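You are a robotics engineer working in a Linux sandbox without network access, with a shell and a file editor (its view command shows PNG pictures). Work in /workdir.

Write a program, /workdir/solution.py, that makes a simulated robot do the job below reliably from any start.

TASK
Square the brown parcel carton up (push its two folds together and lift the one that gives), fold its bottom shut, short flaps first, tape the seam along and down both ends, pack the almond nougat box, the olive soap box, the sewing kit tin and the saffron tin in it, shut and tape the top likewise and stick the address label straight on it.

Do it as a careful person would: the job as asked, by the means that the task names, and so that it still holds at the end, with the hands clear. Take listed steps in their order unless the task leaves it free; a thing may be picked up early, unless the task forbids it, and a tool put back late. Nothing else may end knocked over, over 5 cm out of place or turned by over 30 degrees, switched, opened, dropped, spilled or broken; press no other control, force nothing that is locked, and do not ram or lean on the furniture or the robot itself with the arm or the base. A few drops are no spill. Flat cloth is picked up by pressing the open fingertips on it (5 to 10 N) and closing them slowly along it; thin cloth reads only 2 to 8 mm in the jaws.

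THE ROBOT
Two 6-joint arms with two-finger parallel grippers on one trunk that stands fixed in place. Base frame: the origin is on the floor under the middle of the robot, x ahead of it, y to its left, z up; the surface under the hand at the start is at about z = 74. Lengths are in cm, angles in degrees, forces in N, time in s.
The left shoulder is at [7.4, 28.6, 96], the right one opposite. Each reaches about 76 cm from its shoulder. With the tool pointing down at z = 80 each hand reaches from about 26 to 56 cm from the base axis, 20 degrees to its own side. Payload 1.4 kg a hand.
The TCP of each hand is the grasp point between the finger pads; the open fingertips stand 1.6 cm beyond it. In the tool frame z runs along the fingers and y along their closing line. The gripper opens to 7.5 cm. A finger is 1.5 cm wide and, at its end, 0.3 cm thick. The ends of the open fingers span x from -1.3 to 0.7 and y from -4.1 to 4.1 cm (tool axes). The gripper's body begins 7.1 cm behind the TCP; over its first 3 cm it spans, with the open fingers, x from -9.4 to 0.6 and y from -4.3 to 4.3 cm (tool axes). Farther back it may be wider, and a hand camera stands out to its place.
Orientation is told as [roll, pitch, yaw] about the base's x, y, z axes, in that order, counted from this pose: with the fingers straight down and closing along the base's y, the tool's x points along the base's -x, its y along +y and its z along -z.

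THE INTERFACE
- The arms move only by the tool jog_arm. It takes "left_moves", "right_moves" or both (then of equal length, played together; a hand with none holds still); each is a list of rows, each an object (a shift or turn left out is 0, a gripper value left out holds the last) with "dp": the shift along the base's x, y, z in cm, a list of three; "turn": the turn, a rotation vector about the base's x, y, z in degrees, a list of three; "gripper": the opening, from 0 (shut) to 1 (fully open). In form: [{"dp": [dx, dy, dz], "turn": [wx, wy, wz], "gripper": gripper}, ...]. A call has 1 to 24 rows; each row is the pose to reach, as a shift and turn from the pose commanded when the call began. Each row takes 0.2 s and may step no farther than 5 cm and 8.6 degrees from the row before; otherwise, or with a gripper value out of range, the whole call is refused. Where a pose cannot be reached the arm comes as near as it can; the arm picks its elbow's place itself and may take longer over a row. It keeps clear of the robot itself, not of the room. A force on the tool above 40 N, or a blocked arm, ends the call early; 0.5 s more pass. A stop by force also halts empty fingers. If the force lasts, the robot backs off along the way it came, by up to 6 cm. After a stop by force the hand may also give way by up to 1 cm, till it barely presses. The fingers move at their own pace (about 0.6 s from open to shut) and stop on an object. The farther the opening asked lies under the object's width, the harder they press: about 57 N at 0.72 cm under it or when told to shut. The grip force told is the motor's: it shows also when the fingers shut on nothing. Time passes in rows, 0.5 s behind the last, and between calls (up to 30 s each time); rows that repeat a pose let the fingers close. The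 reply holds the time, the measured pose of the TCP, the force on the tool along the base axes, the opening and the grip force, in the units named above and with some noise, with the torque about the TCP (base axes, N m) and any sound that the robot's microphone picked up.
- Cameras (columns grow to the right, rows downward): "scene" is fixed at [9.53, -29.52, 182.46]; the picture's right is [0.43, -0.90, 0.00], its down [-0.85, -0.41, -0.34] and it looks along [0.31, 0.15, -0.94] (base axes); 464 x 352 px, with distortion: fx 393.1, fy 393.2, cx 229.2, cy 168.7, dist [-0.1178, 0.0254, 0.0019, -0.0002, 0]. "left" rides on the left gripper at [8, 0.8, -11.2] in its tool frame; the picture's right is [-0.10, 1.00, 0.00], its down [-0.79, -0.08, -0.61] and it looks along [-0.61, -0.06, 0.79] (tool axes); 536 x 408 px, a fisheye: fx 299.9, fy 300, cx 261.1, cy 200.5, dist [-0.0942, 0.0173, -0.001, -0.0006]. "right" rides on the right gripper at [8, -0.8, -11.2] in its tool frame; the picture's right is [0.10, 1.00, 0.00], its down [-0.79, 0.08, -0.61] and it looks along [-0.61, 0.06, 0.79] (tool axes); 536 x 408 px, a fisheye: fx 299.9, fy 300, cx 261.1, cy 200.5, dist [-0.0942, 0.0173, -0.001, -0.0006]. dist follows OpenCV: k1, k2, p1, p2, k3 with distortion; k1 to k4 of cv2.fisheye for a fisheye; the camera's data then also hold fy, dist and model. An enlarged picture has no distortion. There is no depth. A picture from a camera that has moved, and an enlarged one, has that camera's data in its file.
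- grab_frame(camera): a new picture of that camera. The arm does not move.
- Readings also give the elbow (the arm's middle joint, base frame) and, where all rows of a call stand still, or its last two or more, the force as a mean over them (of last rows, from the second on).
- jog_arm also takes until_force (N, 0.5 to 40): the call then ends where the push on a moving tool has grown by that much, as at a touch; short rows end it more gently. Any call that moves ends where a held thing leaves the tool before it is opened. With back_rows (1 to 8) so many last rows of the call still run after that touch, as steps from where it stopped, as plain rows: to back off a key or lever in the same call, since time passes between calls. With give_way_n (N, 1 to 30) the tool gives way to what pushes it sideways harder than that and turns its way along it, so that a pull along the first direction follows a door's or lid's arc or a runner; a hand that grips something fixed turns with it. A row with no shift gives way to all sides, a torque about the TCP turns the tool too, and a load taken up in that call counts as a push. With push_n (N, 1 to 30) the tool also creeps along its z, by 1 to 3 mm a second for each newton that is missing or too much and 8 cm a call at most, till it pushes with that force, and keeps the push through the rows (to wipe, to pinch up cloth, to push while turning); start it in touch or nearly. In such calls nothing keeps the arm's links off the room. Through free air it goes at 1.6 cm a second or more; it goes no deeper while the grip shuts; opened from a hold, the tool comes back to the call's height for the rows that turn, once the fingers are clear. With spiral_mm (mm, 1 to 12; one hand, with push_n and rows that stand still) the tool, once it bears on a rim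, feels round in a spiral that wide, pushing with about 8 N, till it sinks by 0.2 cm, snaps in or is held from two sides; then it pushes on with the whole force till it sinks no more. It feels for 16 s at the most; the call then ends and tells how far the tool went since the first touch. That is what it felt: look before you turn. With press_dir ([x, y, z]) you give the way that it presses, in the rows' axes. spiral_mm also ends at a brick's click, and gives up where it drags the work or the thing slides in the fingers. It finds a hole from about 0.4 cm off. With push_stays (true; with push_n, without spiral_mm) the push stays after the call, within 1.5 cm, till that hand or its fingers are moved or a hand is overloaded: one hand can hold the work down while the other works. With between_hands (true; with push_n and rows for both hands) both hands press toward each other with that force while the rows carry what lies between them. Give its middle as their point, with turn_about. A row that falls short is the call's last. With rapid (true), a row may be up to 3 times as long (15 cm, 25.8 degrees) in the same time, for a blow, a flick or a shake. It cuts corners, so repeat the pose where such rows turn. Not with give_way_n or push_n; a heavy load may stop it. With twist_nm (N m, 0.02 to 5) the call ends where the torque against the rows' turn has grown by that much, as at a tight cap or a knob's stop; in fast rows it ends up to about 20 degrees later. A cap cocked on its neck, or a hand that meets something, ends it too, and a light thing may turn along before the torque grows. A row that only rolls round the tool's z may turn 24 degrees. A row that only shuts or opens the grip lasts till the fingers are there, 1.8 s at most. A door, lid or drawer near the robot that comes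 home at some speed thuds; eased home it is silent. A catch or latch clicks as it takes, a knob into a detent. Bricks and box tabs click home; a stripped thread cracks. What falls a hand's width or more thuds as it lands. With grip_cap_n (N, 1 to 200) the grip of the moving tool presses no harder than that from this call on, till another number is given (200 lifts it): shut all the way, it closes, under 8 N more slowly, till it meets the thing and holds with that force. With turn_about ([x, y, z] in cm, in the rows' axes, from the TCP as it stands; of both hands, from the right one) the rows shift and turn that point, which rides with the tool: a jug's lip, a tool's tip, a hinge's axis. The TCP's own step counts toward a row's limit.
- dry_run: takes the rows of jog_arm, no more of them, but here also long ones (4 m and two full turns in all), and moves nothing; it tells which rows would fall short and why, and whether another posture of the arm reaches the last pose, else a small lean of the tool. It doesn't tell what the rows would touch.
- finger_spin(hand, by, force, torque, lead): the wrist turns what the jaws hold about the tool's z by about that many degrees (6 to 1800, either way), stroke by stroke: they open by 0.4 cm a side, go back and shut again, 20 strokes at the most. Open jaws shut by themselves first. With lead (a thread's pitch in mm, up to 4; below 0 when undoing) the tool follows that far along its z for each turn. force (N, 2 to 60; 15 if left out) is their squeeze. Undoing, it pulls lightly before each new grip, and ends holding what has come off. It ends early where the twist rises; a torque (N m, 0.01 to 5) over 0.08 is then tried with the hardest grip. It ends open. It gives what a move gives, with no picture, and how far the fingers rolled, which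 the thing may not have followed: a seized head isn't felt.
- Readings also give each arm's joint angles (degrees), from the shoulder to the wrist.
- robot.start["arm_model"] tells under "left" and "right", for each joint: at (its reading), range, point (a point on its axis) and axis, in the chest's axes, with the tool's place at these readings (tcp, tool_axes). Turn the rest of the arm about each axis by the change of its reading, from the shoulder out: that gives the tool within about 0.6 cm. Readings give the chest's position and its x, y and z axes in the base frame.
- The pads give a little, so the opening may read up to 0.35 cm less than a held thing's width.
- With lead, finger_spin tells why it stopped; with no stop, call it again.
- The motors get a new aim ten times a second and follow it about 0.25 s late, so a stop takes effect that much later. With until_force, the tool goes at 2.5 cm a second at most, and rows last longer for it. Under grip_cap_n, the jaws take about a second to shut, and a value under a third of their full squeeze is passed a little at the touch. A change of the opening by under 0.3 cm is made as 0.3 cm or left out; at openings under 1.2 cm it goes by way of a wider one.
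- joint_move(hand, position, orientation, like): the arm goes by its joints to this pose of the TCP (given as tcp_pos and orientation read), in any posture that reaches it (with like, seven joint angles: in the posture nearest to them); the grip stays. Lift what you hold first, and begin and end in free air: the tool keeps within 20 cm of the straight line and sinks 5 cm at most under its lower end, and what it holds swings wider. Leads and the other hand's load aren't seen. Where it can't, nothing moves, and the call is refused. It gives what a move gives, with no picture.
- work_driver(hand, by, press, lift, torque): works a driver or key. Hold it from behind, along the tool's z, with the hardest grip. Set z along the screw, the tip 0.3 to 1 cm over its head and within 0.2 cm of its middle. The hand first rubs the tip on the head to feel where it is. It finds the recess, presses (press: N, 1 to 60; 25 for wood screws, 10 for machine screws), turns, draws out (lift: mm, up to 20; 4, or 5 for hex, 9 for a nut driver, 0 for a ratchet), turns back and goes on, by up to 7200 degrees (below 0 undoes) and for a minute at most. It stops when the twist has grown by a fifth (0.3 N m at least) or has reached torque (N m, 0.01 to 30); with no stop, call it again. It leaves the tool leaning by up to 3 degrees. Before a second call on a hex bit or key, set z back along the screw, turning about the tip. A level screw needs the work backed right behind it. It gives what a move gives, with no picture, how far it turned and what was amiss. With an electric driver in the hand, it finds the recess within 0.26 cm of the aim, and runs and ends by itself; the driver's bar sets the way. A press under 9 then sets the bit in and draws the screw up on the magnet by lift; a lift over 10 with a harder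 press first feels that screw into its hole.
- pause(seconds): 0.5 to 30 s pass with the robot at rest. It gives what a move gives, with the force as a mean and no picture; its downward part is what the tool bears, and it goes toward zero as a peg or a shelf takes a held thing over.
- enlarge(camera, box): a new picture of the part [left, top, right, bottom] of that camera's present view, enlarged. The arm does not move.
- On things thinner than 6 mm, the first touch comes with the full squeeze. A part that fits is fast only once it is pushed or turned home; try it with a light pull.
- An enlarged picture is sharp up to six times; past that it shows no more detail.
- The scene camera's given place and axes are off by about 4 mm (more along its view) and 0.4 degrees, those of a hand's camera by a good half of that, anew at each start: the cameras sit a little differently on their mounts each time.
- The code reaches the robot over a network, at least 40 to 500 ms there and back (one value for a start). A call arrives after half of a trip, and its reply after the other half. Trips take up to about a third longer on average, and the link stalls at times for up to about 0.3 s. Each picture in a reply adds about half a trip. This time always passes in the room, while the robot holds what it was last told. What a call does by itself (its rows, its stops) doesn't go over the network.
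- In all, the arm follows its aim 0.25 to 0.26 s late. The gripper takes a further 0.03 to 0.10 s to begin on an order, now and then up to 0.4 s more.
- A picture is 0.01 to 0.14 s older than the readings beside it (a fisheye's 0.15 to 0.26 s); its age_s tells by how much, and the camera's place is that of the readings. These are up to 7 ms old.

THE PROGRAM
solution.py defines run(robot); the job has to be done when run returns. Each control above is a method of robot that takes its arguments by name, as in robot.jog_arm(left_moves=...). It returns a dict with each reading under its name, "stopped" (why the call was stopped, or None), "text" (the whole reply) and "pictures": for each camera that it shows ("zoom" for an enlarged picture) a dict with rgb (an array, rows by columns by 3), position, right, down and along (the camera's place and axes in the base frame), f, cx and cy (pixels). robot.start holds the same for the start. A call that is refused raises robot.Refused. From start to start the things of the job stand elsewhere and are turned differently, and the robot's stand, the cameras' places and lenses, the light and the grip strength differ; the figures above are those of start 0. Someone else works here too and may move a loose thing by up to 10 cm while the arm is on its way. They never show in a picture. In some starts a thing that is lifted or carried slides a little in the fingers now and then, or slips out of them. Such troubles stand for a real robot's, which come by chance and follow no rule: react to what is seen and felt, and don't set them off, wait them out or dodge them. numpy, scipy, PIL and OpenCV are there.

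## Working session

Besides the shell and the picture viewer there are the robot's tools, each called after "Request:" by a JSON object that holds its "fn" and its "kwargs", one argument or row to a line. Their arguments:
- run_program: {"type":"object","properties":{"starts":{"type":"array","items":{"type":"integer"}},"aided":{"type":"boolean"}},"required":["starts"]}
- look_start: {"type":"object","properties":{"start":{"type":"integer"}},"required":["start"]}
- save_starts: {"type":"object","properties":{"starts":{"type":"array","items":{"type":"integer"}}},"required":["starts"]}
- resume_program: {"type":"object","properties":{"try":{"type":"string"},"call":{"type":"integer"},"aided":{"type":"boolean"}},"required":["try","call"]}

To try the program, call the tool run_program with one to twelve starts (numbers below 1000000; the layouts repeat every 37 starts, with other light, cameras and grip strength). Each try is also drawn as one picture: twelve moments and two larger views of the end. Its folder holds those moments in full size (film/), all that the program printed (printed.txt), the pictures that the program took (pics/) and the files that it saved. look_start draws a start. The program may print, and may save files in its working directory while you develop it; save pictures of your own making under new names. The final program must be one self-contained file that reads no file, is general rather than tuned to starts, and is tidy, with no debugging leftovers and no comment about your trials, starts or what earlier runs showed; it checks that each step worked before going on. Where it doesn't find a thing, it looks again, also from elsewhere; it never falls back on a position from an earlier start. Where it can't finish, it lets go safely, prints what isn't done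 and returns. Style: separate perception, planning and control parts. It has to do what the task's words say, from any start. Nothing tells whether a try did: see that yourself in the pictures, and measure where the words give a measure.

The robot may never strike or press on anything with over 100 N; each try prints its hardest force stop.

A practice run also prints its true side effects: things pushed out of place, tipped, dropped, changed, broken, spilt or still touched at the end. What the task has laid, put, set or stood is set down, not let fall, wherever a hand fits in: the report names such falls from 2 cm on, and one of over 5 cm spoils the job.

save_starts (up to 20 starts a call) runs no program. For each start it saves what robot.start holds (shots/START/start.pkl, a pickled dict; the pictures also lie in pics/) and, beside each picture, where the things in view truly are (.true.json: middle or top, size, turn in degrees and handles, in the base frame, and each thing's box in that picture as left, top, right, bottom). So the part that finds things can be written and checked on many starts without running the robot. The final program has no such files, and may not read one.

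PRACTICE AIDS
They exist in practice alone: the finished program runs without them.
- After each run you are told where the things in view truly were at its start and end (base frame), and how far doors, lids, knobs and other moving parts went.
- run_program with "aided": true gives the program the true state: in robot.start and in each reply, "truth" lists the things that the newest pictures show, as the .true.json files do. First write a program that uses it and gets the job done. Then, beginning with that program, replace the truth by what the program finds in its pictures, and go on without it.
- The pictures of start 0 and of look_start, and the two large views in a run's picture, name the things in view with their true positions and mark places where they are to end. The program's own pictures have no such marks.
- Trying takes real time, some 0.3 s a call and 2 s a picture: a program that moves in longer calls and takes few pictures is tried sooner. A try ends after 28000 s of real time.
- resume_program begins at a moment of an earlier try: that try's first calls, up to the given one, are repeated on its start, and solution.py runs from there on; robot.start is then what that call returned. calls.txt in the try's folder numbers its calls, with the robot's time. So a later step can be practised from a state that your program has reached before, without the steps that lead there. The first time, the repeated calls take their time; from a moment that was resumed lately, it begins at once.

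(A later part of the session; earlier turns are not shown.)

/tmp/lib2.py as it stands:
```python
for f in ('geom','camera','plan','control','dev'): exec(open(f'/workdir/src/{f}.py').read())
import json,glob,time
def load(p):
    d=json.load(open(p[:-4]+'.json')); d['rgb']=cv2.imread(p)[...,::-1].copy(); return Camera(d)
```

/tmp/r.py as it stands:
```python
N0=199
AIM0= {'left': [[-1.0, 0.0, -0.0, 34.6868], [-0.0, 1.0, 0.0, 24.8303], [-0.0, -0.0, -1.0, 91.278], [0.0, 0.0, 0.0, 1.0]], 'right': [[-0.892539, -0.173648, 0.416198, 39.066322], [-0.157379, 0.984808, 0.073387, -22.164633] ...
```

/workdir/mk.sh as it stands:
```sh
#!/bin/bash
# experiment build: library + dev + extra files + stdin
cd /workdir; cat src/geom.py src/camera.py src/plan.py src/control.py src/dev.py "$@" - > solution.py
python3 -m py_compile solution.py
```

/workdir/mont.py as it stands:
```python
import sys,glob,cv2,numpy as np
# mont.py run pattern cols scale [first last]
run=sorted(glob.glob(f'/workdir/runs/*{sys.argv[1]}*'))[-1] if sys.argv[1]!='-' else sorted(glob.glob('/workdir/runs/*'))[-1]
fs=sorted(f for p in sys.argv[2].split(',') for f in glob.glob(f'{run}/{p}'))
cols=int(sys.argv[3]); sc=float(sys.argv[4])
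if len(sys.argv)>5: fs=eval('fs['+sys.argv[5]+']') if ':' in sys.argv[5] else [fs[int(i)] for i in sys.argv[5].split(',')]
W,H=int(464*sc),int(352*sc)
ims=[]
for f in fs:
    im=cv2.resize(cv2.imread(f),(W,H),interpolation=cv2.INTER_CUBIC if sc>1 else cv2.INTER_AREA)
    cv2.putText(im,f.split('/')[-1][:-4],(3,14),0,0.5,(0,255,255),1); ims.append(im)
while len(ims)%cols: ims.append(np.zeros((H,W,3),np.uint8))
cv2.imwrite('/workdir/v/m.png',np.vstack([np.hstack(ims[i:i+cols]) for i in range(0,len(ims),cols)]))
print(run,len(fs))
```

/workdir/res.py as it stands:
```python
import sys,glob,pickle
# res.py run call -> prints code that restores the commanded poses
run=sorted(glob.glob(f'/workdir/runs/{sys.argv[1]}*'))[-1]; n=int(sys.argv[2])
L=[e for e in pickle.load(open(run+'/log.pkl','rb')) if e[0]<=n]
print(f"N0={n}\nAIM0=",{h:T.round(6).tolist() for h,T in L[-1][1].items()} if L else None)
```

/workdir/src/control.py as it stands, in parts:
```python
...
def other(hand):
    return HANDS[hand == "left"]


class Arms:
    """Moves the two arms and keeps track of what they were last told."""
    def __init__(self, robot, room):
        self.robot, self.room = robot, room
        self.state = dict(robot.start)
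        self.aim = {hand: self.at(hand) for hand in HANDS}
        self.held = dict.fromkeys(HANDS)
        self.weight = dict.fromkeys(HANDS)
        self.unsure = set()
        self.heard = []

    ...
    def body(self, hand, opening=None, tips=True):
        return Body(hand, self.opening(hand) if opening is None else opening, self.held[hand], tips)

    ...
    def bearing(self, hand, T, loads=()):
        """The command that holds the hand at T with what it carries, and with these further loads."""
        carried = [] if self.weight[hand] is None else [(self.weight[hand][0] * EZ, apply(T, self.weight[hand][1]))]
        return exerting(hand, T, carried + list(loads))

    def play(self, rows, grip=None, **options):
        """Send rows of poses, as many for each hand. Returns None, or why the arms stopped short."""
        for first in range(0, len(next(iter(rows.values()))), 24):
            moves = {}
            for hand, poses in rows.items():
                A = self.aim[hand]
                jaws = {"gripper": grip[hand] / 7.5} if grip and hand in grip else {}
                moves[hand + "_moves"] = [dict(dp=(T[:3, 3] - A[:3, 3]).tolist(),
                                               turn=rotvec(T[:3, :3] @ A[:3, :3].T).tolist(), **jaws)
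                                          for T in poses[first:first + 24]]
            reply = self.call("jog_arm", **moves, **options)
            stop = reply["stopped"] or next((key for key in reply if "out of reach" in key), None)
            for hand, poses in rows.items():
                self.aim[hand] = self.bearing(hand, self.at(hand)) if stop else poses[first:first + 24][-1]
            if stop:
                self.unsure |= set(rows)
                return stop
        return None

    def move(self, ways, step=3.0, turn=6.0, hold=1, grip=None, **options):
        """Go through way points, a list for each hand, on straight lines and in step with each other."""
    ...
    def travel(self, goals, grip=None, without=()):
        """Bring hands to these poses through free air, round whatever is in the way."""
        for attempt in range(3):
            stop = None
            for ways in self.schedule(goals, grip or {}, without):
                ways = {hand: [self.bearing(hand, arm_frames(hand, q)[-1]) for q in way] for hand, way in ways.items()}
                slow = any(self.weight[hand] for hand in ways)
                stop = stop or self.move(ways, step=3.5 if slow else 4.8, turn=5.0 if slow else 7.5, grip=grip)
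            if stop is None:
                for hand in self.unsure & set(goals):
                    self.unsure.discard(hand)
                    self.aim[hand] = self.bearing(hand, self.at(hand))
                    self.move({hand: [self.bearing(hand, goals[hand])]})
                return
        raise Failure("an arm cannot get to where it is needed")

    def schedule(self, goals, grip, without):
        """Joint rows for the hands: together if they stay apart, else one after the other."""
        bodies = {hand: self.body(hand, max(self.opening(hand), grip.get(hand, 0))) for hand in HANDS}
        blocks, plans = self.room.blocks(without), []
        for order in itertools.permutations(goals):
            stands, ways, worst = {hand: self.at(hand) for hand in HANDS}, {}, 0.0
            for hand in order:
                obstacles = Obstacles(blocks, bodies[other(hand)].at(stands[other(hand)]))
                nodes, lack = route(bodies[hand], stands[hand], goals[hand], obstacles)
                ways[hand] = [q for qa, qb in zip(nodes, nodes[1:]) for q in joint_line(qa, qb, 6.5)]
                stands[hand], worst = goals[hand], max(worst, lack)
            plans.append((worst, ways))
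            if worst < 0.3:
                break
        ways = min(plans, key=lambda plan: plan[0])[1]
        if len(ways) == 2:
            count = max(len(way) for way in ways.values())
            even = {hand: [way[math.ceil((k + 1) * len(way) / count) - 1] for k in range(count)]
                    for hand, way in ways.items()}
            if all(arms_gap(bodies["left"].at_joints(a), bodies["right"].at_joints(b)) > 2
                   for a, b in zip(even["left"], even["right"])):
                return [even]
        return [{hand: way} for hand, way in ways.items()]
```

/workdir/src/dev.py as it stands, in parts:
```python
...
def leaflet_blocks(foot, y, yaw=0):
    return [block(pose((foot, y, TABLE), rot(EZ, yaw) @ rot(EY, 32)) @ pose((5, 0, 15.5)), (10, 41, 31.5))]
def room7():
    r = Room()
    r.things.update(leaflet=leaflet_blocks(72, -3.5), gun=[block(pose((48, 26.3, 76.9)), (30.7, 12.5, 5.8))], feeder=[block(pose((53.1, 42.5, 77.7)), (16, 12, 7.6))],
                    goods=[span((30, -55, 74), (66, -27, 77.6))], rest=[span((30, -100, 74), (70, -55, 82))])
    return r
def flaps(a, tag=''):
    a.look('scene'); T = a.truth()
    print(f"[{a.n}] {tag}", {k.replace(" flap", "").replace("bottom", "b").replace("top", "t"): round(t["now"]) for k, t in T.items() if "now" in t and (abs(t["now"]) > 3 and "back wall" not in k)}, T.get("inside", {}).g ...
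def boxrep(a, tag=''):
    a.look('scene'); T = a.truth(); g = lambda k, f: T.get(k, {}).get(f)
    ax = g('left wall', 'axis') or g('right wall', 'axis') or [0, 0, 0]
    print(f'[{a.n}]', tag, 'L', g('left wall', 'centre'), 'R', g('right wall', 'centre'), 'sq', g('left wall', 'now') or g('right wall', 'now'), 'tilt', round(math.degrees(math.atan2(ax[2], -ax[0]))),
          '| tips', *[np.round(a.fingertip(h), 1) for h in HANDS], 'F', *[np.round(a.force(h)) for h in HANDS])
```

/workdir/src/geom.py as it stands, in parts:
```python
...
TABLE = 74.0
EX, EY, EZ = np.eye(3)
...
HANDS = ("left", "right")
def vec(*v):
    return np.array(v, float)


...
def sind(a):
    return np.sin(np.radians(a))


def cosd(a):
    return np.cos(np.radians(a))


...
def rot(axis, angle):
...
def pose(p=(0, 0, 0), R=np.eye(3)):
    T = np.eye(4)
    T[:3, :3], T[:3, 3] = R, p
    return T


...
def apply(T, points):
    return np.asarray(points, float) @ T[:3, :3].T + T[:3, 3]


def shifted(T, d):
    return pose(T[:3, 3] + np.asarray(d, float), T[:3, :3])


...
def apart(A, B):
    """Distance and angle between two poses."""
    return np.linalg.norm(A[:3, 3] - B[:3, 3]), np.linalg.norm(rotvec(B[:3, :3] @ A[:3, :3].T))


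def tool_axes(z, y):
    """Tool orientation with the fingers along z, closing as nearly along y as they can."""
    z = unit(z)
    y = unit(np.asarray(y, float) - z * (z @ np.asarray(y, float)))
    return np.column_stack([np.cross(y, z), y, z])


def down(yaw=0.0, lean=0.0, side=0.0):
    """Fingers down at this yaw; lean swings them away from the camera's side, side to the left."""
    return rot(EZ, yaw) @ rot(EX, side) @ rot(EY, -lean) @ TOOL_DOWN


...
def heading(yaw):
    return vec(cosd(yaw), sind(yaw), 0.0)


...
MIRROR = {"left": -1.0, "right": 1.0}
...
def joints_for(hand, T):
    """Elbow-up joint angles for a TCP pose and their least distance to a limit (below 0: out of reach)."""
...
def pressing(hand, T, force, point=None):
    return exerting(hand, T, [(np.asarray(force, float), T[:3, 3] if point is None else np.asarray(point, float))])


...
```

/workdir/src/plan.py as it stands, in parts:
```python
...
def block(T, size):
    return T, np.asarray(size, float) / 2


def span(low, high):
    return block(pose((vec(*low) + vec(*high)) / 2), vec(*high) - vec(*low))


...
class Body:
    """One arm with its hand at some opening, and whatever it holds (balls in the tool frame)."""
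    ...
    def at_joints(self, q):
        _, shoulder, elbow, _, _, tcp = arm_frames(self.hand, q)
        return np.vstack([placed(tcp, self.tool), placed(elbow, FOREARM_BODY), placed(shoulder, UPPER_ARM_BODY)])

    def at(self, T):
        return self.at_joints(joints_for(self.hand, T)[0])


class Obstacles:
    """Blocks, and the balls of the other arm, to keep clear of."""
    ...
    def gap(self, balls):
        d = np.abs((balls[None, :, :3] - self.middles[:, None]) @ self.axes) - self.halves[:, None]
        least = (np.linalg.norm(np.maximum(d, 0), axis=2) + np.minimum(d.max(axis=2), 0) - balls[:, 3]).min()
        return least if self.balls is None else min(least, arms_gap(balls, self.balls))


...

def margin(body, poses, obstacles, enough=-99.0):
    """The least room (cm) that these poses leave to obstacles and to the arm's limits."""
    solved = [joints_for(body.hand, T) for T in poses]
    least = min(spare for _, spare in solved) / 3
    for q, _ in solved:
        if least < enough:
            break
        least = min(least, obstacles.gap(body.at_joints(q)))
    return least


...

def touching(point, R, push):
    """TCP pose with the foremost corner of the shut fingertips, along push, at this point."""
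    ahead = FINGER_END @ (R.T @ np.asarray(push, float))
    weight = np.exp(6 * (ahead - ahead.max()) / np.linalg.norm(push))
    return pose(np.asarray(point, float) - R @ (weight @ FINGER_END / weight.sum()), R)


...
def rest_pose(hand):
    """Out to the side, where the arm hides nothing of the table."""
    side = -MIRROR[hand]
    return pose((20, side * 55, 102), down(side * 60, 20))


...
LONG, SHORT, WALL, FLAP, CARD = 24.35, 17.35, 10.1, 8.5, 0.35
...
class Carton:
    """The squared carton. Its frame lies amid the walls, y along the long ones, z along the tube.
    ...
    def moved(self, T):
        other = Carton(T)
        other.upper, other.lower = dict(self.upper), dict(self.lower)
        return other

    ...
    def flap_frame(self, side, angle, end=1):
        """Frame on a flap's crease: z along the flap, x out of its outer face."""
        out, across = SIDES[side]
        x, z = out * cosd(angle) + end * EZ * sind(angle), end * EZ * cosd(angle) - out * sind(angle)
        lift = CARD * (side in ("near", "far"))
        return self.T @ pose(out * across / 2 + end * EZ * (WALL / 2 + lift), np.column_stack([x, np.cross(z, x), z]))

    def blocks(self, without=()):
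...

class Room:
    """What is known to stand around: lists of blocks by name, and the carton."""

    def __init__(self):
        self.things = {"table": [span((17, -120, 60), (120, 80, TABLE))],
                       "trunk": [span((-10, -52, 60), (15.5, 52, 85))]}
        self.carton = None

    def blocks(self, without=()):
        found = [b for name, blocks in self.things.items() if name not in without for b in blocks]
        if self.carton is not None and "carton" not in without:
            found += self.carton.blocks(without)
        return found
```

Request:
{"fn": "resume_program", "kwargs": {
  "try": "078_start7",
  "call": 199,
  "aided": true
}}

```text
start 7: the program ran to its end; ended at 428 s after 16 calls; force stops 0; side effects: parcel right is still touched; parcel left is still touched; picture: runs/082_start7/film.png
truly, at the start (base frame, cm): brown parcel carton middle [46.0, 4.5, 74.2], turned -90.0 degrees; almond nougat box middle [60.4, -43.7, 75.3], turned -1.0 degrees; brown parcel carton inside top [41.5, 4.5, 82.8], turned -90.0 degrees; olive soap box middle [39.0, -31.2, 75.7], turned -88.0 degrees; sewing kit tin middle [51.2, -30.5, 75.2], turned -71.0 degrees; saffron tin middle [36.4, -46.7, 75.2], turned -98.0 degrees; address label middle [50.5, 42.5, 81.5], turned -90.0 degrees; drawer front panel middle [38.3, -70.0, 77.6], turned -90.0 degrees; softener insert middle [42.5, -53.6, 75.9], turned -87.0 degrees; label feeder middle [53.1, 42.5, 77.7], turned -90.0 degrees; liquid detergent gate middle [55.0, -54.0, 76.8], turned -85.0 degrees; red tape gun middle [49.4, 26.5, 76.9], turned 0.0 degrees; soap drawer body middle [54.6, -70.0, 76.4], turned -90.0 degrees; bleach insert middle [41.5, -85.9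, 75.9], turned -94.0 degrees; brown parcel carton left bottom flap middle [37.0, 8.0, 74.9], turned to 0.0 degrees (shut 90.0, open 0.0); brown parcel carton left wall middle [46.0, 8.0, 74.9], turned to 2.0 degrees (shut 90.0, open 0.0)
truly, at the end (base frame, cm): brown parcel carton middle [35.6, 3.4, 102.3], turned -126.0 degrees; almond nougat box middle [60.4, -43.7, 75.3], turned -1.0 degrees; brown parcel carton inside top [40.1, 1.1, 94.0], turned -126.0 degrees; olive soap box middle [39.0, -31.2, 75.7], turned -88.0 degrees; sewing kit tin middle [51.2, -30.5, 75.2], turned -71.0 degrees; saffron tin middle [36.4, -46.7, 75.2], turned -98.0 degrees; address label middle [50.5, 42.5, 81.5], turned -90.0 degrees; brown parcel carton left wall middle [43.5, 13.3, 94.7], turned to 87.7 degrees (shut 90.0, open 0.0); brown parcel carton right wall middle [29.2, -6.4, 92.6], turned to 87.7 degrees (shut 90.0, open 0.0); brown parcel carton left bottom flap middle [44.2, 7.5, 94.7], turned to 98.7 degrees (shut 90.0, open 0.0); brown parcel carton left top flap middle [36.2, 18.6, 94.0], turned to -0.0 degrees (shut 90.0, open 0.0); brown parcel carton right top flap middle [22.0, -1.1, 92.0], turned to -0.1 degrees (shut 90.0, open 0.0); brown parcel carton front bottom flap middle [40.1, 0.6, 98.3], turned to 90.4 degrees (shut 90.0, open 0.0); brown parcel carton front top flap middle [28.1, 9.0, 101.6], turned to 0.3 degrees (shut 90.0, open 0.0); brown parcel carton back bottom flap middle [40.7, 0.3, 89.6], turned to 90.2 degrees (shut 90.0, open 0.0); brown parcel carton back wall middle [37.1, 3.4, 85.0], turned to 92.3 degrees (shut 90.0, open 0.0)
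truly, parts that move: brown parcel carton left bottom flap turns from 90 (shut) to 0 (open) degrees: 0 at the start, 0 to 98.7 on the way, 98.7 at the end; brown parcel carton left wall turns from 90 (shut) to 0 (open) degrees: 2 at the start, 2 to 87.7 on the way, 87.7 at the end; brown parcel carton right wall turns from 90 (shut) to 0 (open) degrees: 87.7 at the start, 87.7 to 87.7 on the way, 87.7 at the end; brown parcel carton right bottom flap turns from 90 (shut) to 0 (open) degrees: 99.6 at the start, 99.5 to 99.6 on the way, 99.5 at the end; brown parcel carton front bottom flap turns from 90 (shut) to 0 (open) degrees: 90.4 at the start, 90.4 to 90.4 on the way, 90.4 at the end; brown parcel carton left top flap turns from 90 (shut) to 0 (open) degrees: -0 at the start, -0 to -0 on the way, -0 at the end; brown parcel carton front top flap turns from 90 (shut) to 0 (open) degrees: 0.3 at the start, 0.3 to 0.3 on the way, 0.3 at the end; brown parcel carton back bottom flap turns from 90 (shut) to 0 (open) degrees: 90.2 at the start, 90.2 to 90.2 on the way, 90.2 at the end
left (np.float64(1.0402685283183928), (0, 10, -55))
right (1.05, (-30, 10, 45))
{'left': (array([-0.1 , -0.16,  0.11]), array([ 0.09, -0.  ,  0.03])), 'right': (array([ 0.98,  3.  , -0.39]), array([ 0.06,  1.01, -0.58]))}
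[203] 0 L [47.5, 10.2, 87.6] R [33.4, -9.7, 87.6] sq 87.7 tilt 90 | tips [44.1 13.6 87.9] [29.  -6.6 87.9] F [ 2.  1. -0.] [-1. -2. -0.]
[array([43.12, 13.59, 88.1 ]), array([28.72, -6.6 , 88.1 ])]
[205] F8 L [47.3, 10.3, 87.7] R [33.4, -9.7, 87.6] sq 87.7 tilt 90 | tips [43.7 13.4 88. ] [29.1 -6.6 88.1] F [ 6.  7. -1.] [-7. -7.  1.]
[207] F15 L [47.4, 10.2, 87.8] R [33.4, -9.8, 87.6] sq 87.7 tilt 90 | tips [43.5 13.2 88.1] [29.2 -6.5 88.2] F [ 4. 11. -0.] [ -9. -12.  -1.]
[209] lift 3 L [47.3, 10.3, 89.7] R [33.5, -9.8, 89.1] sq 87.7 tilt 99 | tips [43.5 13.1 91.2] [29.3 -6.7 90.9] F [ 6. 11. -3.] [ -7. -12.  -2.]
101
[211] lift 6 L [46.8, 10.6, 91.3] R [33.1, -9.4, 90.1] sq 87.7 tilt 111 | tips [43.4 13.1 94.1] [29.2 -6.6 93.4] F [ 8. 11. -1.] [ -7. -11.  -3.]
117
[213] lift 9 L [43.5, 13.4, 91.8] R [29.4, -6.4, 89.8] sq 87.7 tilt 176 | tips [43.6 13.  97.4] [29.3 -6.6 96.3] F [ 5. 10. -0.] [ -8. -11.  -3.]
177
[215] lift 12 L [43.5, 13.3, 94.6] R [29.2, -6.4, 92.6] sq 87.7 tilt 175 | tips [ 43.5  13.  100.3] [29.1 -6.6 99.1] F [ 7. 11.  0.] [ -8. -11.  -3.]
176
```

```bash
cd /workdir
python3 - <<'EOF'
s=open('/workdir/src/plan.py').read()
a=s.index('def margin('); b=s.index('def touching(')
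s=s[:a]+'''def margin(body, stroke, enough=-99.0):
    """The least room (cm) that a stroke of (pose, obstacles) leaves to them and to the arm's limits."""
    solved = [joints_for(body.hand, T) for T, _ in stroke]
    least = min(spare for _, spare in solved) / 4
    for (q, _), (_, obstacles) in zip(solved, stroke):
        if least < enough:
            break
        least = min(least, obstacles.gap(body.at_joints(q)))
    return least


def best_of(body, options, stroke, ample=1.5):
    """Of (cost, choice) options the choice whose stroke leaves most room for the least cost, and that room."""
    score, found = -99.0, (None, -99.0)
    for cost, choice in sorted(options, key=lambda option: option[0]):
        if ample - cost <= score:
            break
        room = margin(body, stroke(choice), score + cost)
        if min(room, ample) - cost > score:
            score, found = min(room, ample) - cost, (choice, room)
    return found


'''+s[b:]
s=s.replace('''class Room:''','''def carton_pose(x, y, yaw, tilt=90.0, short_of_table=(FLAP, FLAP)):
    """The carton on the table: lying with its +z end to the robot (tilt 0), standing (90), or between."""
    below = WALL / 2 + short_of_table[0]
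    height = (SHORT + CARD) / 2 * abs(cosd(tilt)) + below * sind(tilt)
    return pose((x, y, TABLE + height), rot(EZ, yaw) @ rot(EY, tilt - 90))


class Room:''').replace('short_of_table=(FLAP, FLAP)','legs=FLAP').replace('short_of_table[0]','legs')
s+='''
    def around(self, carton, without=(), balls=None):
        """Obstacles with the carton at another place."""
        return Obstacles(self.blocks(("carton", *without)) + carton.blocks(without), balls)
'''
open('/workdir/src/plan.py','w').write(s)
s=open('/workdir/src/control.py').read()
s=s.replace('''                for hand in self.unsure & set(goals):
                    self.unsure.discard(hand)
                    self.aim[hand] = self.bearing(hand, self.at(hand))
                    self.move({hand: [self.bearing(hand, goals[hand])]})
                return
''','''                return self.true_up(goals)
''').replace('''                self.unsure |= set(rows)
''','').replace('''        self.unsure = set()
''','').replace('''    def schedule(''','''    def true_up(self, goals):
        """In free air: take up what the readings still differ from these poses."""
        gaps = {hand: apart(self.at(hand), T) for hand, T in goals.items()}
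        astray = [hand for hand, (distance, angle) in gaps.items() if distance > 0.7 or angle > 2.5]
        for hand in astray:
            self.aim[hand] = self.bearing(hand, self.at(hand))
        if astray:
            self.move({hand: [self.bearing(hand, goals[hand])] for hand in astray})

    def schedule(''')
open('/workdir/src/control.py','w').write(s)
EOF
cat > src/strokes.py <<'EOF'


# --------------------------------------------------------------------------------------
# Strokes
# --------------------------------------------------------------------------------------

def tool_options(yaw=0.0, lean=10.0, side=0.0):
    """Tool orientations as (cost, rotation); the nearer to the one named, the cheaper."""
    return [(abs(dy) / 120 + abs(dl) / 80 + abs(ds) / 80, down(yaw + dy, lean + dl, side + ds))
            for dy in (0, -15, 15, -30, 30, -50, 50, -75, 75) for dl in (0, -15, 15, 30, 45)
            for ds in (0, -10, 10, -25, 25, -45, 45) if abs(side + ds) <= 65 and lean + dl <= 80]


def glide(carton, start, end, legs, count):
    """The carton between two (x, y, yaw, tilt) placings, always just on the table."""
    return [carton.moved(carton_pose(*(vec(*start) + s * (vec(*end) - vec(*start))), legs))
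            for s in np.linspace(0, 1, count)]


def plan_flap_hold(room, cartons):
    """The grip, in the carton's frame, on the far flap that lets the left hand follow these placings."""
    obstacles = [room.around(carton, ["far"]) for carton in cartons]

    def grip(slant, along, flip):
        R = tool_axes(-cosd(slant) * EZ - sind(slant) * EY, flip * EX)
        return pose((SHORT / 2, along, WALL / 2 + CARD + FLAP - 2.3), R)

    def stroke(G):
        return ([(cartons[0].T @ shifted(G, 5.5 * EZ), obstacles[0]), (cartons[-1].T @ shifted(G, 4.5 * EZ), obstacles[-1])]
                + [(carton.T @ G, around) for carton, around in zip(cartons, obstacles)])

    options = [(abs(slant - 25) / 100 + abs(along) / 12, grip(slant, along, flip))
               for slant in range(-15, 70, 10) for along in (0, 2, 4, 6, -2, -4) for flip in (1, -1)]
    return best_of(Body("left", 3.0), options, stroke, 2.0)
EOF
cat > src/skills.py <<'EOF'


def together(commands):
    return {hand: [command[hand] for command in commands] for hand in commands[0]}


def stand_up(arms, start, end, legs):
    room = arms.room
    cartons = glide(room.carton, start, end, legs, 10)
    G, spare = plan_flap_hold(room, cartons[::3])
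    print('grip', G[:3, 3], G[:3, 2], G[:3, 1], spare)
    arms.travel({"left": cartons[0].T @ shifted(G, 5.5 * EZ)}, grip={"left": 5.0})
    arms.move({"left": [cartons[0].T @ G]}, step=1.5)
    print(arms.grip("left", 0, 35, hold=5)); boxrep(arms, 'pinched')
    way = [arms.bearing("left", shifted(carton.T @ G, 0.8 * EZ), [(1.2 * EZ, carton.T[:3, 3])]) for carton in cartons[1:]]
    for k in (0, 3, 6):
        arms.move({"left": way[k:k + 3]}, step=2.0, turn=4.0); boxrep(arms, 'up')
    arms.move({"left": [shifted(cartons[-1].T @ G, -0.3 * EZ)]}, step=0.6); boxrep(arms, 'down')
    room.carton = cartons[-1]
    arms.grip("left", 3.5)
    arms.move({"left": [cartons[-1].T @ shifted(G, 4.5 * EZ)]}); boxrep(arms, 'off')


def lay_down(arms, start, end):
    room = arms.room
    spot = vec(-5.5, 0, 0.5)
    first, last = room.carton, room.carton.moved(carton_pose(*end, 0) @ pose(R=rot(EY, 180)))
    turned = lambda hand, R, yaw: rot(EZ, 0.5 * (yaw - start[2])) @ R
    p0, p1 = apply(first.T, spot), apply(last.T, spot)
    top = TABLE + 21.0
    path = [(p0, start[2]), (np.r_[0.7 * p0[:2] + 0.3 * p1[:2], top], start[2]), (np.r_[p1[:2], top], end[2]), (p1 + 3 * EZ, end[2]), (p1, end[2])]
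    def command(hand, R, middle, yaw, force, out=0.0):
        inward = MIRROR[hand] * heading(yaw + 90)
        point = middle - inward * (LONG / 2 + 0.1 + out)
        return pressing(hand, touching(point, turned(hand, R, yaw), inward), force * inward + 0.6 * (force > 0) * EZ, point)
    axes = {}
    for hand in HANDS:
        A, B = room.around(first), room.around(last)
        def stroke(R):
            return [(command(hand, R, *path[0], 0, 3), A), (command(hand, R, *path[0], 0), A), (command(hand, R, *path[-1], 0), B),
                    (command(hand, R, *path[2], 0), B), (command(hand, R, *path[-1], 0, 3), B)]
        axes[hand], spare = best_of(Body(hand, tips=False), tool_options(start[2] / 2, 10, MIRROR[hand] * 55), stroke, 1.2)
        print(hand, spare, axes[hand][:, 2])
    both = lambda *a: {hand: command(hand, axes[hand], *a) for hand in HANDS}
    arms.travel(both(*path[0], 0, 3), grip=dict.fromkeys(HANDS, 0))
    arms.move(together([both(*path[0], 0), both(*path[0], 15)]), step=1.2, turn=3, grip_cap_n=200); boxrep(arms, 'pinched')
    arms.move(together([both(*p, 15) for p in path[1:3]]), step=1.2, hold=3); boxrep(arms, 'hang')
    arms.move(together([both(*p, 15) for p in path[3:]]), step=1.0); boxrep(arms, 'laid')
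    arms.move(together([both(*path[-1], 0), both(*path[-1], 0, 3)]), step=1.2, turn=3); boxrep(arms, 'free')
    room.carton = Carton(carton_pose(*end, 0), 0, 90)
EOF
cat > /tmp/t.py <<'EOF'
exec(open('/tmp/lib2.py').read()); exec(open('/workdir/src/strokes.py').read())
for foot,edge in ((72,26),(60,20),(80,36)):
  r=room7(); r.things['leaflet']=leaflet_blocks(foot,-3)
  for Y in (-14,-4,6):
    r.things['gun']=[block(pose((48,Y+30,76.9)),(30.7,12.5,5.8))]; r.things['feeder']=[block(pose((50,Y+46,77.7)),(16,12,7.6))]
    out=[]
    for yaw0,low in ((0,0),(-45,90)):
      for X in (foot-17,foot-22):
        if X>54: continue
        c=Carton(np.eye(4),0,low); cs=glide(c,(X,Y,yaw0,0),(max(edge+13,36),Y,-45,90),FLAP if low==0 else .7,4)
        G,m=plan_flap_hold(r,cs); out.append(f'X{X} y{yaw0}: {m:.1f} sl{math.degrees(math.asin(-G[1,2])):.0f} al{G[1,3]:.0f} f{G[0,1]:.0f}')
    print(foot,Y,' | '.join(out))
EOF
python3 /tmp/t.py
```

```text
72 -14 X50 y0: -20.3 sl65 al-4 f-1 | X50 y-45: -17.6 sl55 al-4 f-1
72 -4 X50 y0: -13.9 sl55 al-4 f-1 | X50 y-45: -10.2 sl35 al-4 f-1
72 6 X50 y0: -6.3 sl-15 al0 f1 | X50 y-45: -4.1 sl15 al-2 f-1
60 -14 X43 y0: -16.3 sl65 al-4 f-1 | X38 y0: -16.3 sl65 al-4 f-1 | X43 y-45: -13.7 sl65 al-4 f-1 | X38 y-45: -13.7 sl65 al-4 f-1
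60 -4 X43 y0: -10.0 sl55 al-4 f-1 | X38 y0: -10.0 sl55 al-4 f-1 | X43 y-45: -6.4 sl45 al-4 f-1 | X38 y-45: -6.4 sl45 al-4 f-1
60 6 X43 y0: -5.6 sl-15 al0 f-1 | X38 y0: -5.6 sl-15 al0 f-1 | X43 y-45: -5.0 sl25 al0 f-1 | X38 y-45: -5.1 sl25 al4 f-1
80 -14 
80 -4 
80 6 
```

```bash
cd /workdir; cat > /tmp/t.py <<'EOF'
exec(open('/tmp/lib2.py').read()); exec(open('/workdir/src/strokes.py').read())
c=Carton(np.eye(4))
def grip(slant, along, flip, pitch=0):
    R = rot(EY,pitch)@tool_axes(-cosd(slant) * EZ - sind(slant) * EY, flip * EX)
    return pose((SHORT / 2, along, WALL / 2 + CARD + FLAP - 2.3), R)
for hand,sl,yaw0,yaw1 in (('left',45,0,-45),('left',45,0,0),('left',60,0,0),('right',-45,0,0),('right',-45,0,-45),('right',-60,0,-20)):
  for flip in (1,-1):
    print(hand,sl,yaw0,yaw1,flip)
    for k in glide(c,(44,-4,yaw0,0),(40,-4,yaw1,90),FLAP,4):
        q,m=joints_for(hand,k.T@grip(sl,0,flip)); print('    ',np.round(q),round(m))
EOF
python3 /tmp/t.py
```

```text
left 45 0 -45 1
     [ 66.  38. 151. -99. 111. -90.] -11
     [ 45.  -5. 133. -16.  72. -75.] 42
     [ 34.  24.  71.  51.  47. -85.] 33
     [  36.   66.   14.  109.   46. -102.] -62
left 45 0 -45 -1
     [  47.   38.  155. -103.   92.   90.] -15
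     [ 30.   4. 131. -21.  59.  99.] 19
     [26. 34. 69. 51. 43. 85.] 33
     [ 30.  72.  14. 108.  47.  70.] -59
left 45 0 0 1
     [ 66.  38. 151. -99. 111. -90.] -11
     [ 55.  -1. 130. -18.  95. -66.] 45
     [ 41.  13.  89.  27.  72. -54.] 61
     [ 31.  50.  36.  67.  53. -50.] 6
left 45 0 0 -1
     [  47.   38.  155. -103.   92.   90.] -15
     [ 39.   0. 136. -26.  81. 109.] 9
     [ 30.  12. 102.  18.  64. 119.] -1
     [ 24.  40.  68.  50.  50. 122.] -4
left 60 0 0 1
     [  57.   38.  155. -103.   87.  -90.] -15
     [ 47.  -2. 136. -29.  74. -68.] 39
     [ 35.  10. 101.  11.  56. -53.] 54
     [ 27.  38.  66.  38.  40. -44.] 31
left 60 0 0 -1
     [ 38.  39. 150. -99.  68.  90.] -11
     [ 33.   8. 135. -36.  60. 108.] 10
     [ 27.  16. 108.   1.  48. 121.] -3
     [ 22.  37.  83.  26.  37. 129.] -11
right -45 0 0 1
     [  32.   40.  166. -116.   77.   90.] -28
     [ 25. -10. 145. -23.  68. 103.] 15
     [ 19.   6. 109.  23.  56. 110.] 8
     [ 15.  35.  75.  56.  47. 110.] 8
right -45 0 0 -1
     [  56.   40.  166. -117.  101.  -90.] -29
     [ 44. -16. 142. -15.  85. -70.] 33
     [ 30.   4. 100.  29.  64. -61.] 57
     [ 22.  39.  55.  66.  49. -60.] 19
right -45 0 -45 1
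     [  32.   40.  166. -116.   77.   90.] -28
     [ 37. -12. 147. -24.  93. 113.] 5
     [ 29.  -7. 123.  11.  87. 138.] -20
     [ 18.   1. 123.  14.  71. 160.] -42
right -45 0 -45 -1
     [  56.   40.  166. -117.  101.  -90.] -29
     [ 54.  -9. 136. -16. 108. -61.] 39
     [ 39.   1. 103.  23.  95. -36.] 65
     [ 22.  10. 100.  28.  74. -17.] 60
right -60 0 -20 1
     [  23.   38.  160. -108.   53.   90.] -20
     [ 23.  -2. 146. -36.  57. 107.] 11
     [ 18.   2. 124.  -4.  52. 125.] -7
     [ 12.  18. 114.   6.  42. 141.] -23
right -60 0 -20 -1
     [  44.   42.  168. -120.   74.  -90.] -32
     [ 39. -15. 146. -27.  73. -68.] 29
     [ 28.  -3. 115.   8.  61. -49.] 59
     [ 17.  17.  98.  19.  46. -34.] 44
```

```bash
cd /workdir; python3 - <<'EOF'
s=open('/workdir/src/strokes.py').read()
a=s.index('def plan_flap_hold(')
s=s[:a]+'''def flap_hold(carton, slant, along, flip, bend=0.0):
    """TCP pose that pinches the far upper flap, which is bent outward by this much."""
    R = tool_axes(-cosd(slant) * EZ - sind(slant) * EY, flip * EX)
    return carton.flap_frame("far", -bend) @ pose((0, along, FLAP - 2.3), R)


def plan_flap_hold(room, cartons):
    """The hand and its grip on the far flap with which it can follow the carton through these placings."""
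    obstacles = [room.around(carton, ["far"]) for carton in cartons]

    def stroke(choice):
        *grip, bend = choice
        first, last = flap_hold(cartons[0], *grip, bend), flap_hold(cartons[-1], *grip)
        return ([(first, obstacles[0]), (shifted(first, 5 * cartons[0].flap_frame("far", -bend)[:3, 2]), obstacles[0]),
                 (last, obstacles[-1]), (shifted(last, 4.5 * EZ), obstacles[-1])]
                + [(flap_hold(carton, *grip), around) for carton, around in zip(cartons[1:-1], obstacles[1:-1])])

    options = [(abs(slant) / 200 + abs(along) / 12 + bend / 40, (slant, along, flip, bend))
               for slant in range(-65, 70, 10) for along in (0, 3, -3, 6, -6) for flip in (1, -1) for bend in (5, 15, 25)]
    plans = [(best_of(Body(hand, 3.0), options, stroke, 2.0), hand) for hand in HANDS]
    (choice, spare), hand = max(plans, key=lambda plan: plan[0][1])
    return hand, choice, spare
'''
open('/workdir/src/strokes.py','w').write(s)
EOF
cat > /tmp/t.py <<'EOF'
exec(open('/tmp/lib2.py').read()); exec(open('/workdir/src/strokes.py').read())
for foot,edge,Xs in ((60,20,(38,43)),(80,36,(50,))):
  r=room7(); r.things['leaflet']=leaflet_blocks(foot,-3)
  for Y in (-14,-4,6):
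    r.things['gun']=[block(pose((48,Y+30,76.9)),(30.7,12.5,5.8))]; r.things['feeder']=[block(pose((50,Y+46,77.7)),(16,12,7.6))];r.things['goods']=[span((20,-55,74),(70,Y-22,77.6))]
    for yaw0,yaw1 in ((0,-45),(0,0),(-45,-45),(-20,-45)):
      out=[]
      for X in Xs:
        c=Carton(np.eye(4),0,0); cs=glide(c,(X,Y,yaw0,0),(max(edge+14,38),Y,yaw1,90),FLAP,4)
        h,ch,m=plan_flap_hold(r,cs); out.append(f'X{X}: {m:.1f} {h} {ch}')
      print(foot,Y,(yaw0,yaw1),' | '.join(out))
EOF
time python3 /tmp/t.py
```

```text
60 -14 (0, -45) X38: 2.2 right (-25, 3, -1, 25) | X43: 1.8 right (-25, 0, -1, 25)
60 -14 (0, 0) X38: 1.5 left (65, 3, 1, 15) | X43: 1.5 left (65, 3, 1, 15)
60 -14 (-45, -45) X38: 2.9 right (-25, 0, -1, 25) | X43: 2.9 right (-25, 0, -1, 15)
60 -14 (-20, -45) X38: 2.9 right (-25, 0, -1, 15) | X43: 2.9 right (-25, 0, -1, 15)
60 -4 (0, -45) X38: 2.9 right (-25, 0, -1, 15) | X43: 2.9 right (-25, 0, -1, 15)
60 -4 (0, 0) X38: 2.5 left (55, 3, 1, 25) | X43: 2.3 left (55, 3, 1, 15)
60 -4 (-45, -45) X38: 2.5 right (-55, -3, -1, 5) | X43: 2.0 right (-45, -3, -1, 5)
60 -4 (-20, -45) X38: 2.9 right (-25, 0, -1, 15) | X43: 2.8 right (-25, 0, -1, 5)
60 6 (0, -45) X38: 2.5 right (-25, -3, -1, 5) | X43: 2.3 right (-25, -3, -1, 5)
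60 6 (0, 0) X38: 2.5 right (-55, -3, -1, 15) | X43: 2.5 right (-55, -3, -1, 15)
60 6 (-45, -45) X38: 2.4 right (-55, -3, -1, 5) | X43: 2.5 right (-55, -3, -1, 5)
60 6 (-20, -45) X38: 2.6 right (-35, -3, -1, 5) | X43: 2.2 right (-25, -3, -1, 5)
80 -14 (0, -45) X50: 1.8 right (-35, -3, -1, 25)
80 -14 (0, 0) X50: -2.2 right (-65, 6, 1, 5)
80 -14 (-45, -45) X50: 2.6 right (-35, -3, -1, 5)
80 -14 (-20, -45) X50: 2.6 right (-35, -3, -1, 15)
80 -4 (0, -45) X50: 2.3 right (-35, -3, -1, 15)
80 -4 (0, 0) X50: -0.4 left (65, 6, -1, 15)
80 -4 (-45, -45) X50: 2.0 right (-35, -3, -1, 5)
80 -4 (-20, -45) X50: 1.8 right (-35, -3, -1, 5)
80 6 (0, -45) X50: 2.3 right (-45, -3, -1, 15)
80 6 (0, 0) X50: -0.6 right (-65, -6, 1, 15)
80 6 (-45, -45) X50: 2.3 right (-45, -3, -1, 5)
80 6 (-20, -45) X50: 2.3 right (-45, -3, -1, 5)
real	0m12.998s
user	0m12.896s
sys	0m0.076s
```

```bash
cd /workdir; python3 - <<'EOF'
s=open('/workdir/src/skills.py').read()
a=s.index('def stand_up('); b=s.index('def lay_down(')
s=s[:a]+'''def stand_up(arms, start, end, legs):
    room = arms.room
    cartons = glide(room.carton, start, end, legs, 10)
    hand, (*grip, bend), spare = plan_flap_hold(room, cartons[::3])
    print('grip', hand, grip, bend, spare)
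    first, last = flap_hold(cartons[0], *grip, bend), flap_hold(cartons[-1], *grip)
    arms.travel({hand: shifted(first, 5 * cartons[0].flap_frame("far", -bend)[:3, 2]), other(hand): rest_pose(other(hand))}, grip={hand: 5.0})
    arms.move({hand: [first]}, step=1.5)
    print(arms.grip(hand, 0, 35, hold=5)); boxrep(arms, 'pinched')
    way = [arms.bearing(hand, shifted(flap_hold(carton, *grip, max(bend - 8 * k, 4)), 0.8 * EZ), [(1.2 * EZ, carton.T[:3, 3])])
           for k, carton in enumerate(cartons)][1:]
    for k in (0, 3, 6):
        arms.move({hand: way[k:k + 3]}, step=2.0, turn=4.0); boxrep(arms, 'up')
    arms.move({hand: [shifted(last, -0.3 * EZ)]}, step=0.6); boxrep(arms, 'down')
    room.carton = cartons[-1]
    arms.grip(hand, 3.5)
    arms.move({hand: [shifted(last, 4.5 * EZ)]}); boxrep(arms, 'off'); flaps(arms)


'''+s[b:]
open('/workdir/src/skills.py','w').write(s)
EOF
python3 res.py 042 21 > /tmp/r.py; ./mk.sh src/strokes.py src/skills.py /tmp/r.py <<'EOF'
def run(robot):
    a=Arms(robot,room7()); st=(42.35,-4.8,1,0); a.room.carton=Carton(carton_pose(*st))
    stand_up(a,st,(41,-1,-45,90),FLAP)
EOF
```

```text
(no output)
```

Request:
{"fn": "resume_program", "kwargs": {
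  "try": "042_start7",
  "call": 21,
  "aided": true
}}

```text
start 7: the program crashed; ended at 51 s after 3 calls; force stops 0; side effects: none; picture: runs/083_start7/film.png
truly, at the start (base frame, cm): brown parcel carton middle [46.0, 4.5, 74.2], turned -90.0 degrees; almond nougat box middle [60.4, -43.7, 75.3], turned -1.0 degrees; brown parcel carton inside top [41.5, 4.5, 82.8], turned -90.0 degrees; olive soap box middle [39.0, -31.2, 75.7], turned -88.0 degrees; sewing kit tin middle [51.2, -30.5, 75.2], turned -71.0 degrees; saffron tin middle [36.4, -46.7, 75.2], turned -98.0 degrees; address label middle [50.5, 42.5, 81.5], turned -90.0 degrees; drawer front panel middle [38.3, -70.0, 77.6], turned -90.0 degrees; softener insert middle [42.5, -53.6, 75.9], turned -87.0 degrees; label feeder middle [53.1, 42.5, 77.7], turned -90.0 degrees; liquid detergent gate middle [55.0, -54.0, 76.8], turned -85.0 degrees; red tape gun middle [49.4, 26.5, 76.9], turned 0.0 degrees; soap drawer body middle [54.6, -70.0, 76.4], turned -90.0 degrees; bleach insert middle [41.5, -85.9, 75.9], turned -94.0 degrees; brown parcel carton left bottom flap middle [37.0, 8.0, 74.9], turned to 0.0 degrees (shut 90.0, open 0.0); brown parcel carton left wall middle [46.0, 8.0, 74.9], turned to 2.0 degrees (shut 90.0, open 0.0)
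truly, at the end (base frame, cm): brown parcel carton middle [42.3, -2.9, 74.2], turned -89.0 degrees; almond nougat box middle [60.4, -43.7, 75.3], turned -1.0 degrees; olive soap box middle [39.0, -31.2, 75.7], turned -88.0 degrees; sewing kit tin middle [51.2, -30.5, 75.2], turned -71.0 degrees; saffron tin middle [36.4, -46.7, 75.2], turned -98.0 degrees; address label middle [50.5, 42.5, 81.5], turned -90.0 degrees; brown parcel carton back bottom flap middle [33.0, -6.1, 91.3], turned to -0.0 degrees (shut 90.0, open 0.0); brown parcel carton back wall middle [42.4, -6.0, 91.3], turned to 100.6 degrees (shut 90.0, open 0.0); brown parcel carton right bottom flap middle [33.6, -16.8, 82.7], turned to -0.0 degrees (shut 90.0, open 0.0); brown parcel carton left bottom flap middle [33.1, 7.6, 82.8], turned to -0.1 degrees (shut 90.0, open 0.0); brown parcel carton front bottom flap middle [32.9, -3.0, 74.2], turned to 0.1 degrees (shut 90.0, open 0.0); brown parcel carton right wall middle [42.6, -16.6, 82.7], turned to 79.4 degrees (shut 90.0, open 0.0); brown parcel carton left wall middle [42.1, 7.8, 82.8], turned to 79.4 degrees (shut 90.0, open 0.0); brown parcel carton back top flap middle [51.8, -5.8, 91.3], turned to 0.0 degrees (shut 90.0, open 0.0); brown parcel carton right top flap middle [51.6, -16.4, 82.7], turned to -0.1 degrees (shut 90.0, open 0.0); brown parcel carton left top flap middle [51.1, 7.9, 82.8], turned to -0.0 degrees (shut 90.0, open 0.0)
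truly, parts that move: brown parcel carton left bottom flap turns from 90 (shut) to 0 (open) degrees: 0 at the start, -0.1 to 0 on the way, -0.1 at the end; brown parcel carton left wall turns from 90 (shut) to 0 (open) degrees: 2 at the start, 2 to 79.4 on the way, 79.4 at the end; brown parcel carton right wall turns from 90 (shut) to 0 (open) degrees: 79.4 at the start, 79.4 to 79.4 on the way, 79.4 at the end; brown parcel carton right bottom flap turns from 90 (shut) to 0 (open) degrees: -0 at the start, -0 to -0 on the way, -0 at the end; brown parcel carton right top flap turns from 90 (shut) to 0 (open) degrees: -0.1 at the start, -0.1 to -0.1 on the way, -0.1 at the end; brown parcel carton left top flap turns from 90 (shut) to 0 (open) degrees: -0 at the start, -0 to -0 on the way, -0 at the end; brown parcel carton back wall turns from 90 (shut) to 0 (open) degrees: 100.6 at the start, 100.6 to 100.6 on the way, 100.6 at the end; brown parcel carton back bottom flap turns from 90 (shut) to 0 (open) degrees: -0 at the start, -0 to -0 on the way, -0 at the end
grip right [-25, 0, -1] 15 2.2324870586968935
  STOP 22 stopped in row 16 (left hand): the arm was blocked (forearm on something outside); the commanded pose is now t
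  STOP 23 stopped in row 6 (left hand): the arm was blocked (forearm on something outside); the commanded pose is now th
  STOP 24 stopped in row 5 (left hand): the arm was blocked (forearm on something outside); the commanded pose is now th
Traceback (most recent call last):
  File "solution.py", line 783, in run
    stand_up(a,st,(41,-1,-45,90),FLAP)
    ~~~~~~~~^^^^^^^^^^^^^^^^^^^^^^^^^^
  File "solution.py", line 739, in stand_up
    arms.travel({hand: shifted(first, 5 * cartons[0].flap_frame("far", -bend)[:3, 2]), other(hand): rest_pose(other(hand))}, grip={hand: 5.0})
    ~~~~~~~~~~~^^^^^^^^^^^^^^^^^^^^^^^^^^^^^^^^^^^^^^^^^^^^^^^^^^^^^^^^^^^^^^^^^^^^^^^^^^^^^^^^^^^^^^^^^^^^^^^^^^^^^^^^^^^^^^^^^^^^^^^^^^^^^^^
  File "solution.py", line 595, in travel
    raise Failure("an arm cannot get to where it is needed")
<run_path>.Failure: an arm cannot get to where it is needed
```

```bash
cd /workdir; python3 mont.py 083 'film/*.png' 3 1.0 2,5,11; python3 - <<'EOF'
import pickle,numpy as np
for s in range(37):
    d=pickle.load(open(f'/workdir/shots/{s}/start.pkl','rb'))
    print(s,np.round(d['left_tcp_pos']),np.round(d['left_elbow']),np.round(d['right_tcp_pos']),np.round(d['pictures']['scene']['position']),end=' | ' if s%2==0 else '\n')
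EOF
```

```text
/workdir/runs/083_start7 3
0 [27.  4. 98.] [ 14.  22. 121.] [ 22. -51. 100.] [ 10. -30. 182.] | 1 [27.  5. 96.] [ 14.  22. 121.] [ 21. -51. 101.] [ 16. -25. 187.]
2 [31. 13. 98.] [ 13.  26. 122.] [ 26.  -8. 101.] [  4.  47. 212.] | 3 [26.  6. 96.] [ 13.  23. 121.] [ 31. -55.  96.] [ 19.  17. 191.]
4 [27.  1. 96.] [ 15.  20. 120.] [ 35. -33.  96.] [ 10. -18. 189.] | 5 [36. 16. 96.] [ 17.  26. 121.] [ 31. -12. 100.] [ 10. -11. 215.]
6 [30. 40. 95.] [ 11.  32. 122.] [ 21. -51.  96.] [  3. -19. 180.] | 7 [29. 42. 96.] [ 11.  32. 122.] [ 28. -57.  96.] [ 22. -25. 188.]
8 [27.  2. 96.] [ 15.  21. 120.] [ 28. -27.  96.] [ 25. -25. 184.] | 9 [30. 39. 95.] [ 11.  32. 122.] [ 30. -25.  96.] [ -48. -165.  219.]
10 [27. 45. 98.] [ 10.  32. 122.] [ 36. -21.  96.] [ 16.  13. 183.] | 11 [31. 37. 95.] [ 11.  31. 122.] [ 22. -61.  96.] [ 19.  -7. 186.]
12 [30. 40. 99.] [ 11.  31. 122.] [ 31. -24.  96.] [  0. -27. 215.] | 13 [30. 13. 96.] [ 13.  26. 122.] [ 25. -48. 102.] [ -3. -26. 216.]
14 [30. 14. 96.] [ 13.  26. 122.] [ 36. -17.  96.] [ 14.  -5. 186.] | 15 [30. 39. 95.] [ 11.  31. 122.] [ 32. -23.  96.] [ -0. -15. 221.]
16 [31. 12. 99.] [ 14.  25. 121.] [ 36. -17.  96.] [ 18. -19. 182.] | 17 [27.  2. 96.] [ 14.  21. 120.] [ 21. -51. 103.] [ 32. -17. 189.]
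18 [31. 12. 96.] [ 14.  25. 121.] [ 37. -22.  96.] [ 17.   2. 185.] | 19 [31. 12. 96.] [ 14.  25. 121.] [ 34. -20.  96.] [ 14. -24. 184.]
20 [32.  8. 96.] [ 16.  23. 120.] [ 25. -48.  99.] [ -71. -127.  149.] | 21 [32. 11. 96.] [ 15.  24. 121.] [ 23. -50.  95.] [ 12.  -9. 184.]
22 [27.  2. 96.] [ 15.  20. 120.] [ 31. -32.  96.] [  2.  -1. 149.] | 23 [28. 43. 96.] [ 10.  32. 122.] [ 24. -49.  99.] [ 26. -13. 188.]
24 [26.  8. 99.] [ 12.  25. 122.] [ 30. -14. 100.] [ 13. -12. 188.] | 25 [27.  6. 96.] [ 13.  23. 121.] [ 29. -26. 102.] [ 18.  -6. 188.]
26 [30. 39. 99.] [ 11.  32. 122.] [ 25. -60.  96.] [  5. -15. 185.] | 27 [30. 40. 95.] [ 11.  32. 122.] [ 21. -52.  98.] [ 20.  17. 185.]
28 [32. 10. 98.] [ 15.  24. 121.] [ 28. -57.  96.] [ 20. -17. 190.] | 29 [31. 37. 95.] [ 11.  31. 122.] [ 18. -53.  99.] [ 15. -29. 182.]
30 [32.  9. 96.] [ 16.  23. 120.] [ 32. -23.  96.] [ 31.  -9. 186.] | 31 [27.  2. 96.] [ 14.  21. 120.] [ 19. -52. 102.] [ 18. -30. 185.]
32 [32.  8. 96.] [ 16.  23. 120.] [ 32. -23. 102.] [ 13. -18. 186.] | 33 [32.  9. 96.] [ 16.  23. 120.] [ 35. -17.  96.] [-42. -75. 221.]
34 [27.  3. 96.] [ 14.  21. 120.] [ 28. -19. 102.] [  7.  16. 185.] | 35 [31. 13. 99.] [ 13.  26. 122.] [ 33. -52.  96.] [ 17. -19. 186.]
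36 [27.  1. 96.] [ 15.  20. 120.] [ 33. -38.  96.] [ 21. -42. 185.] | 
```

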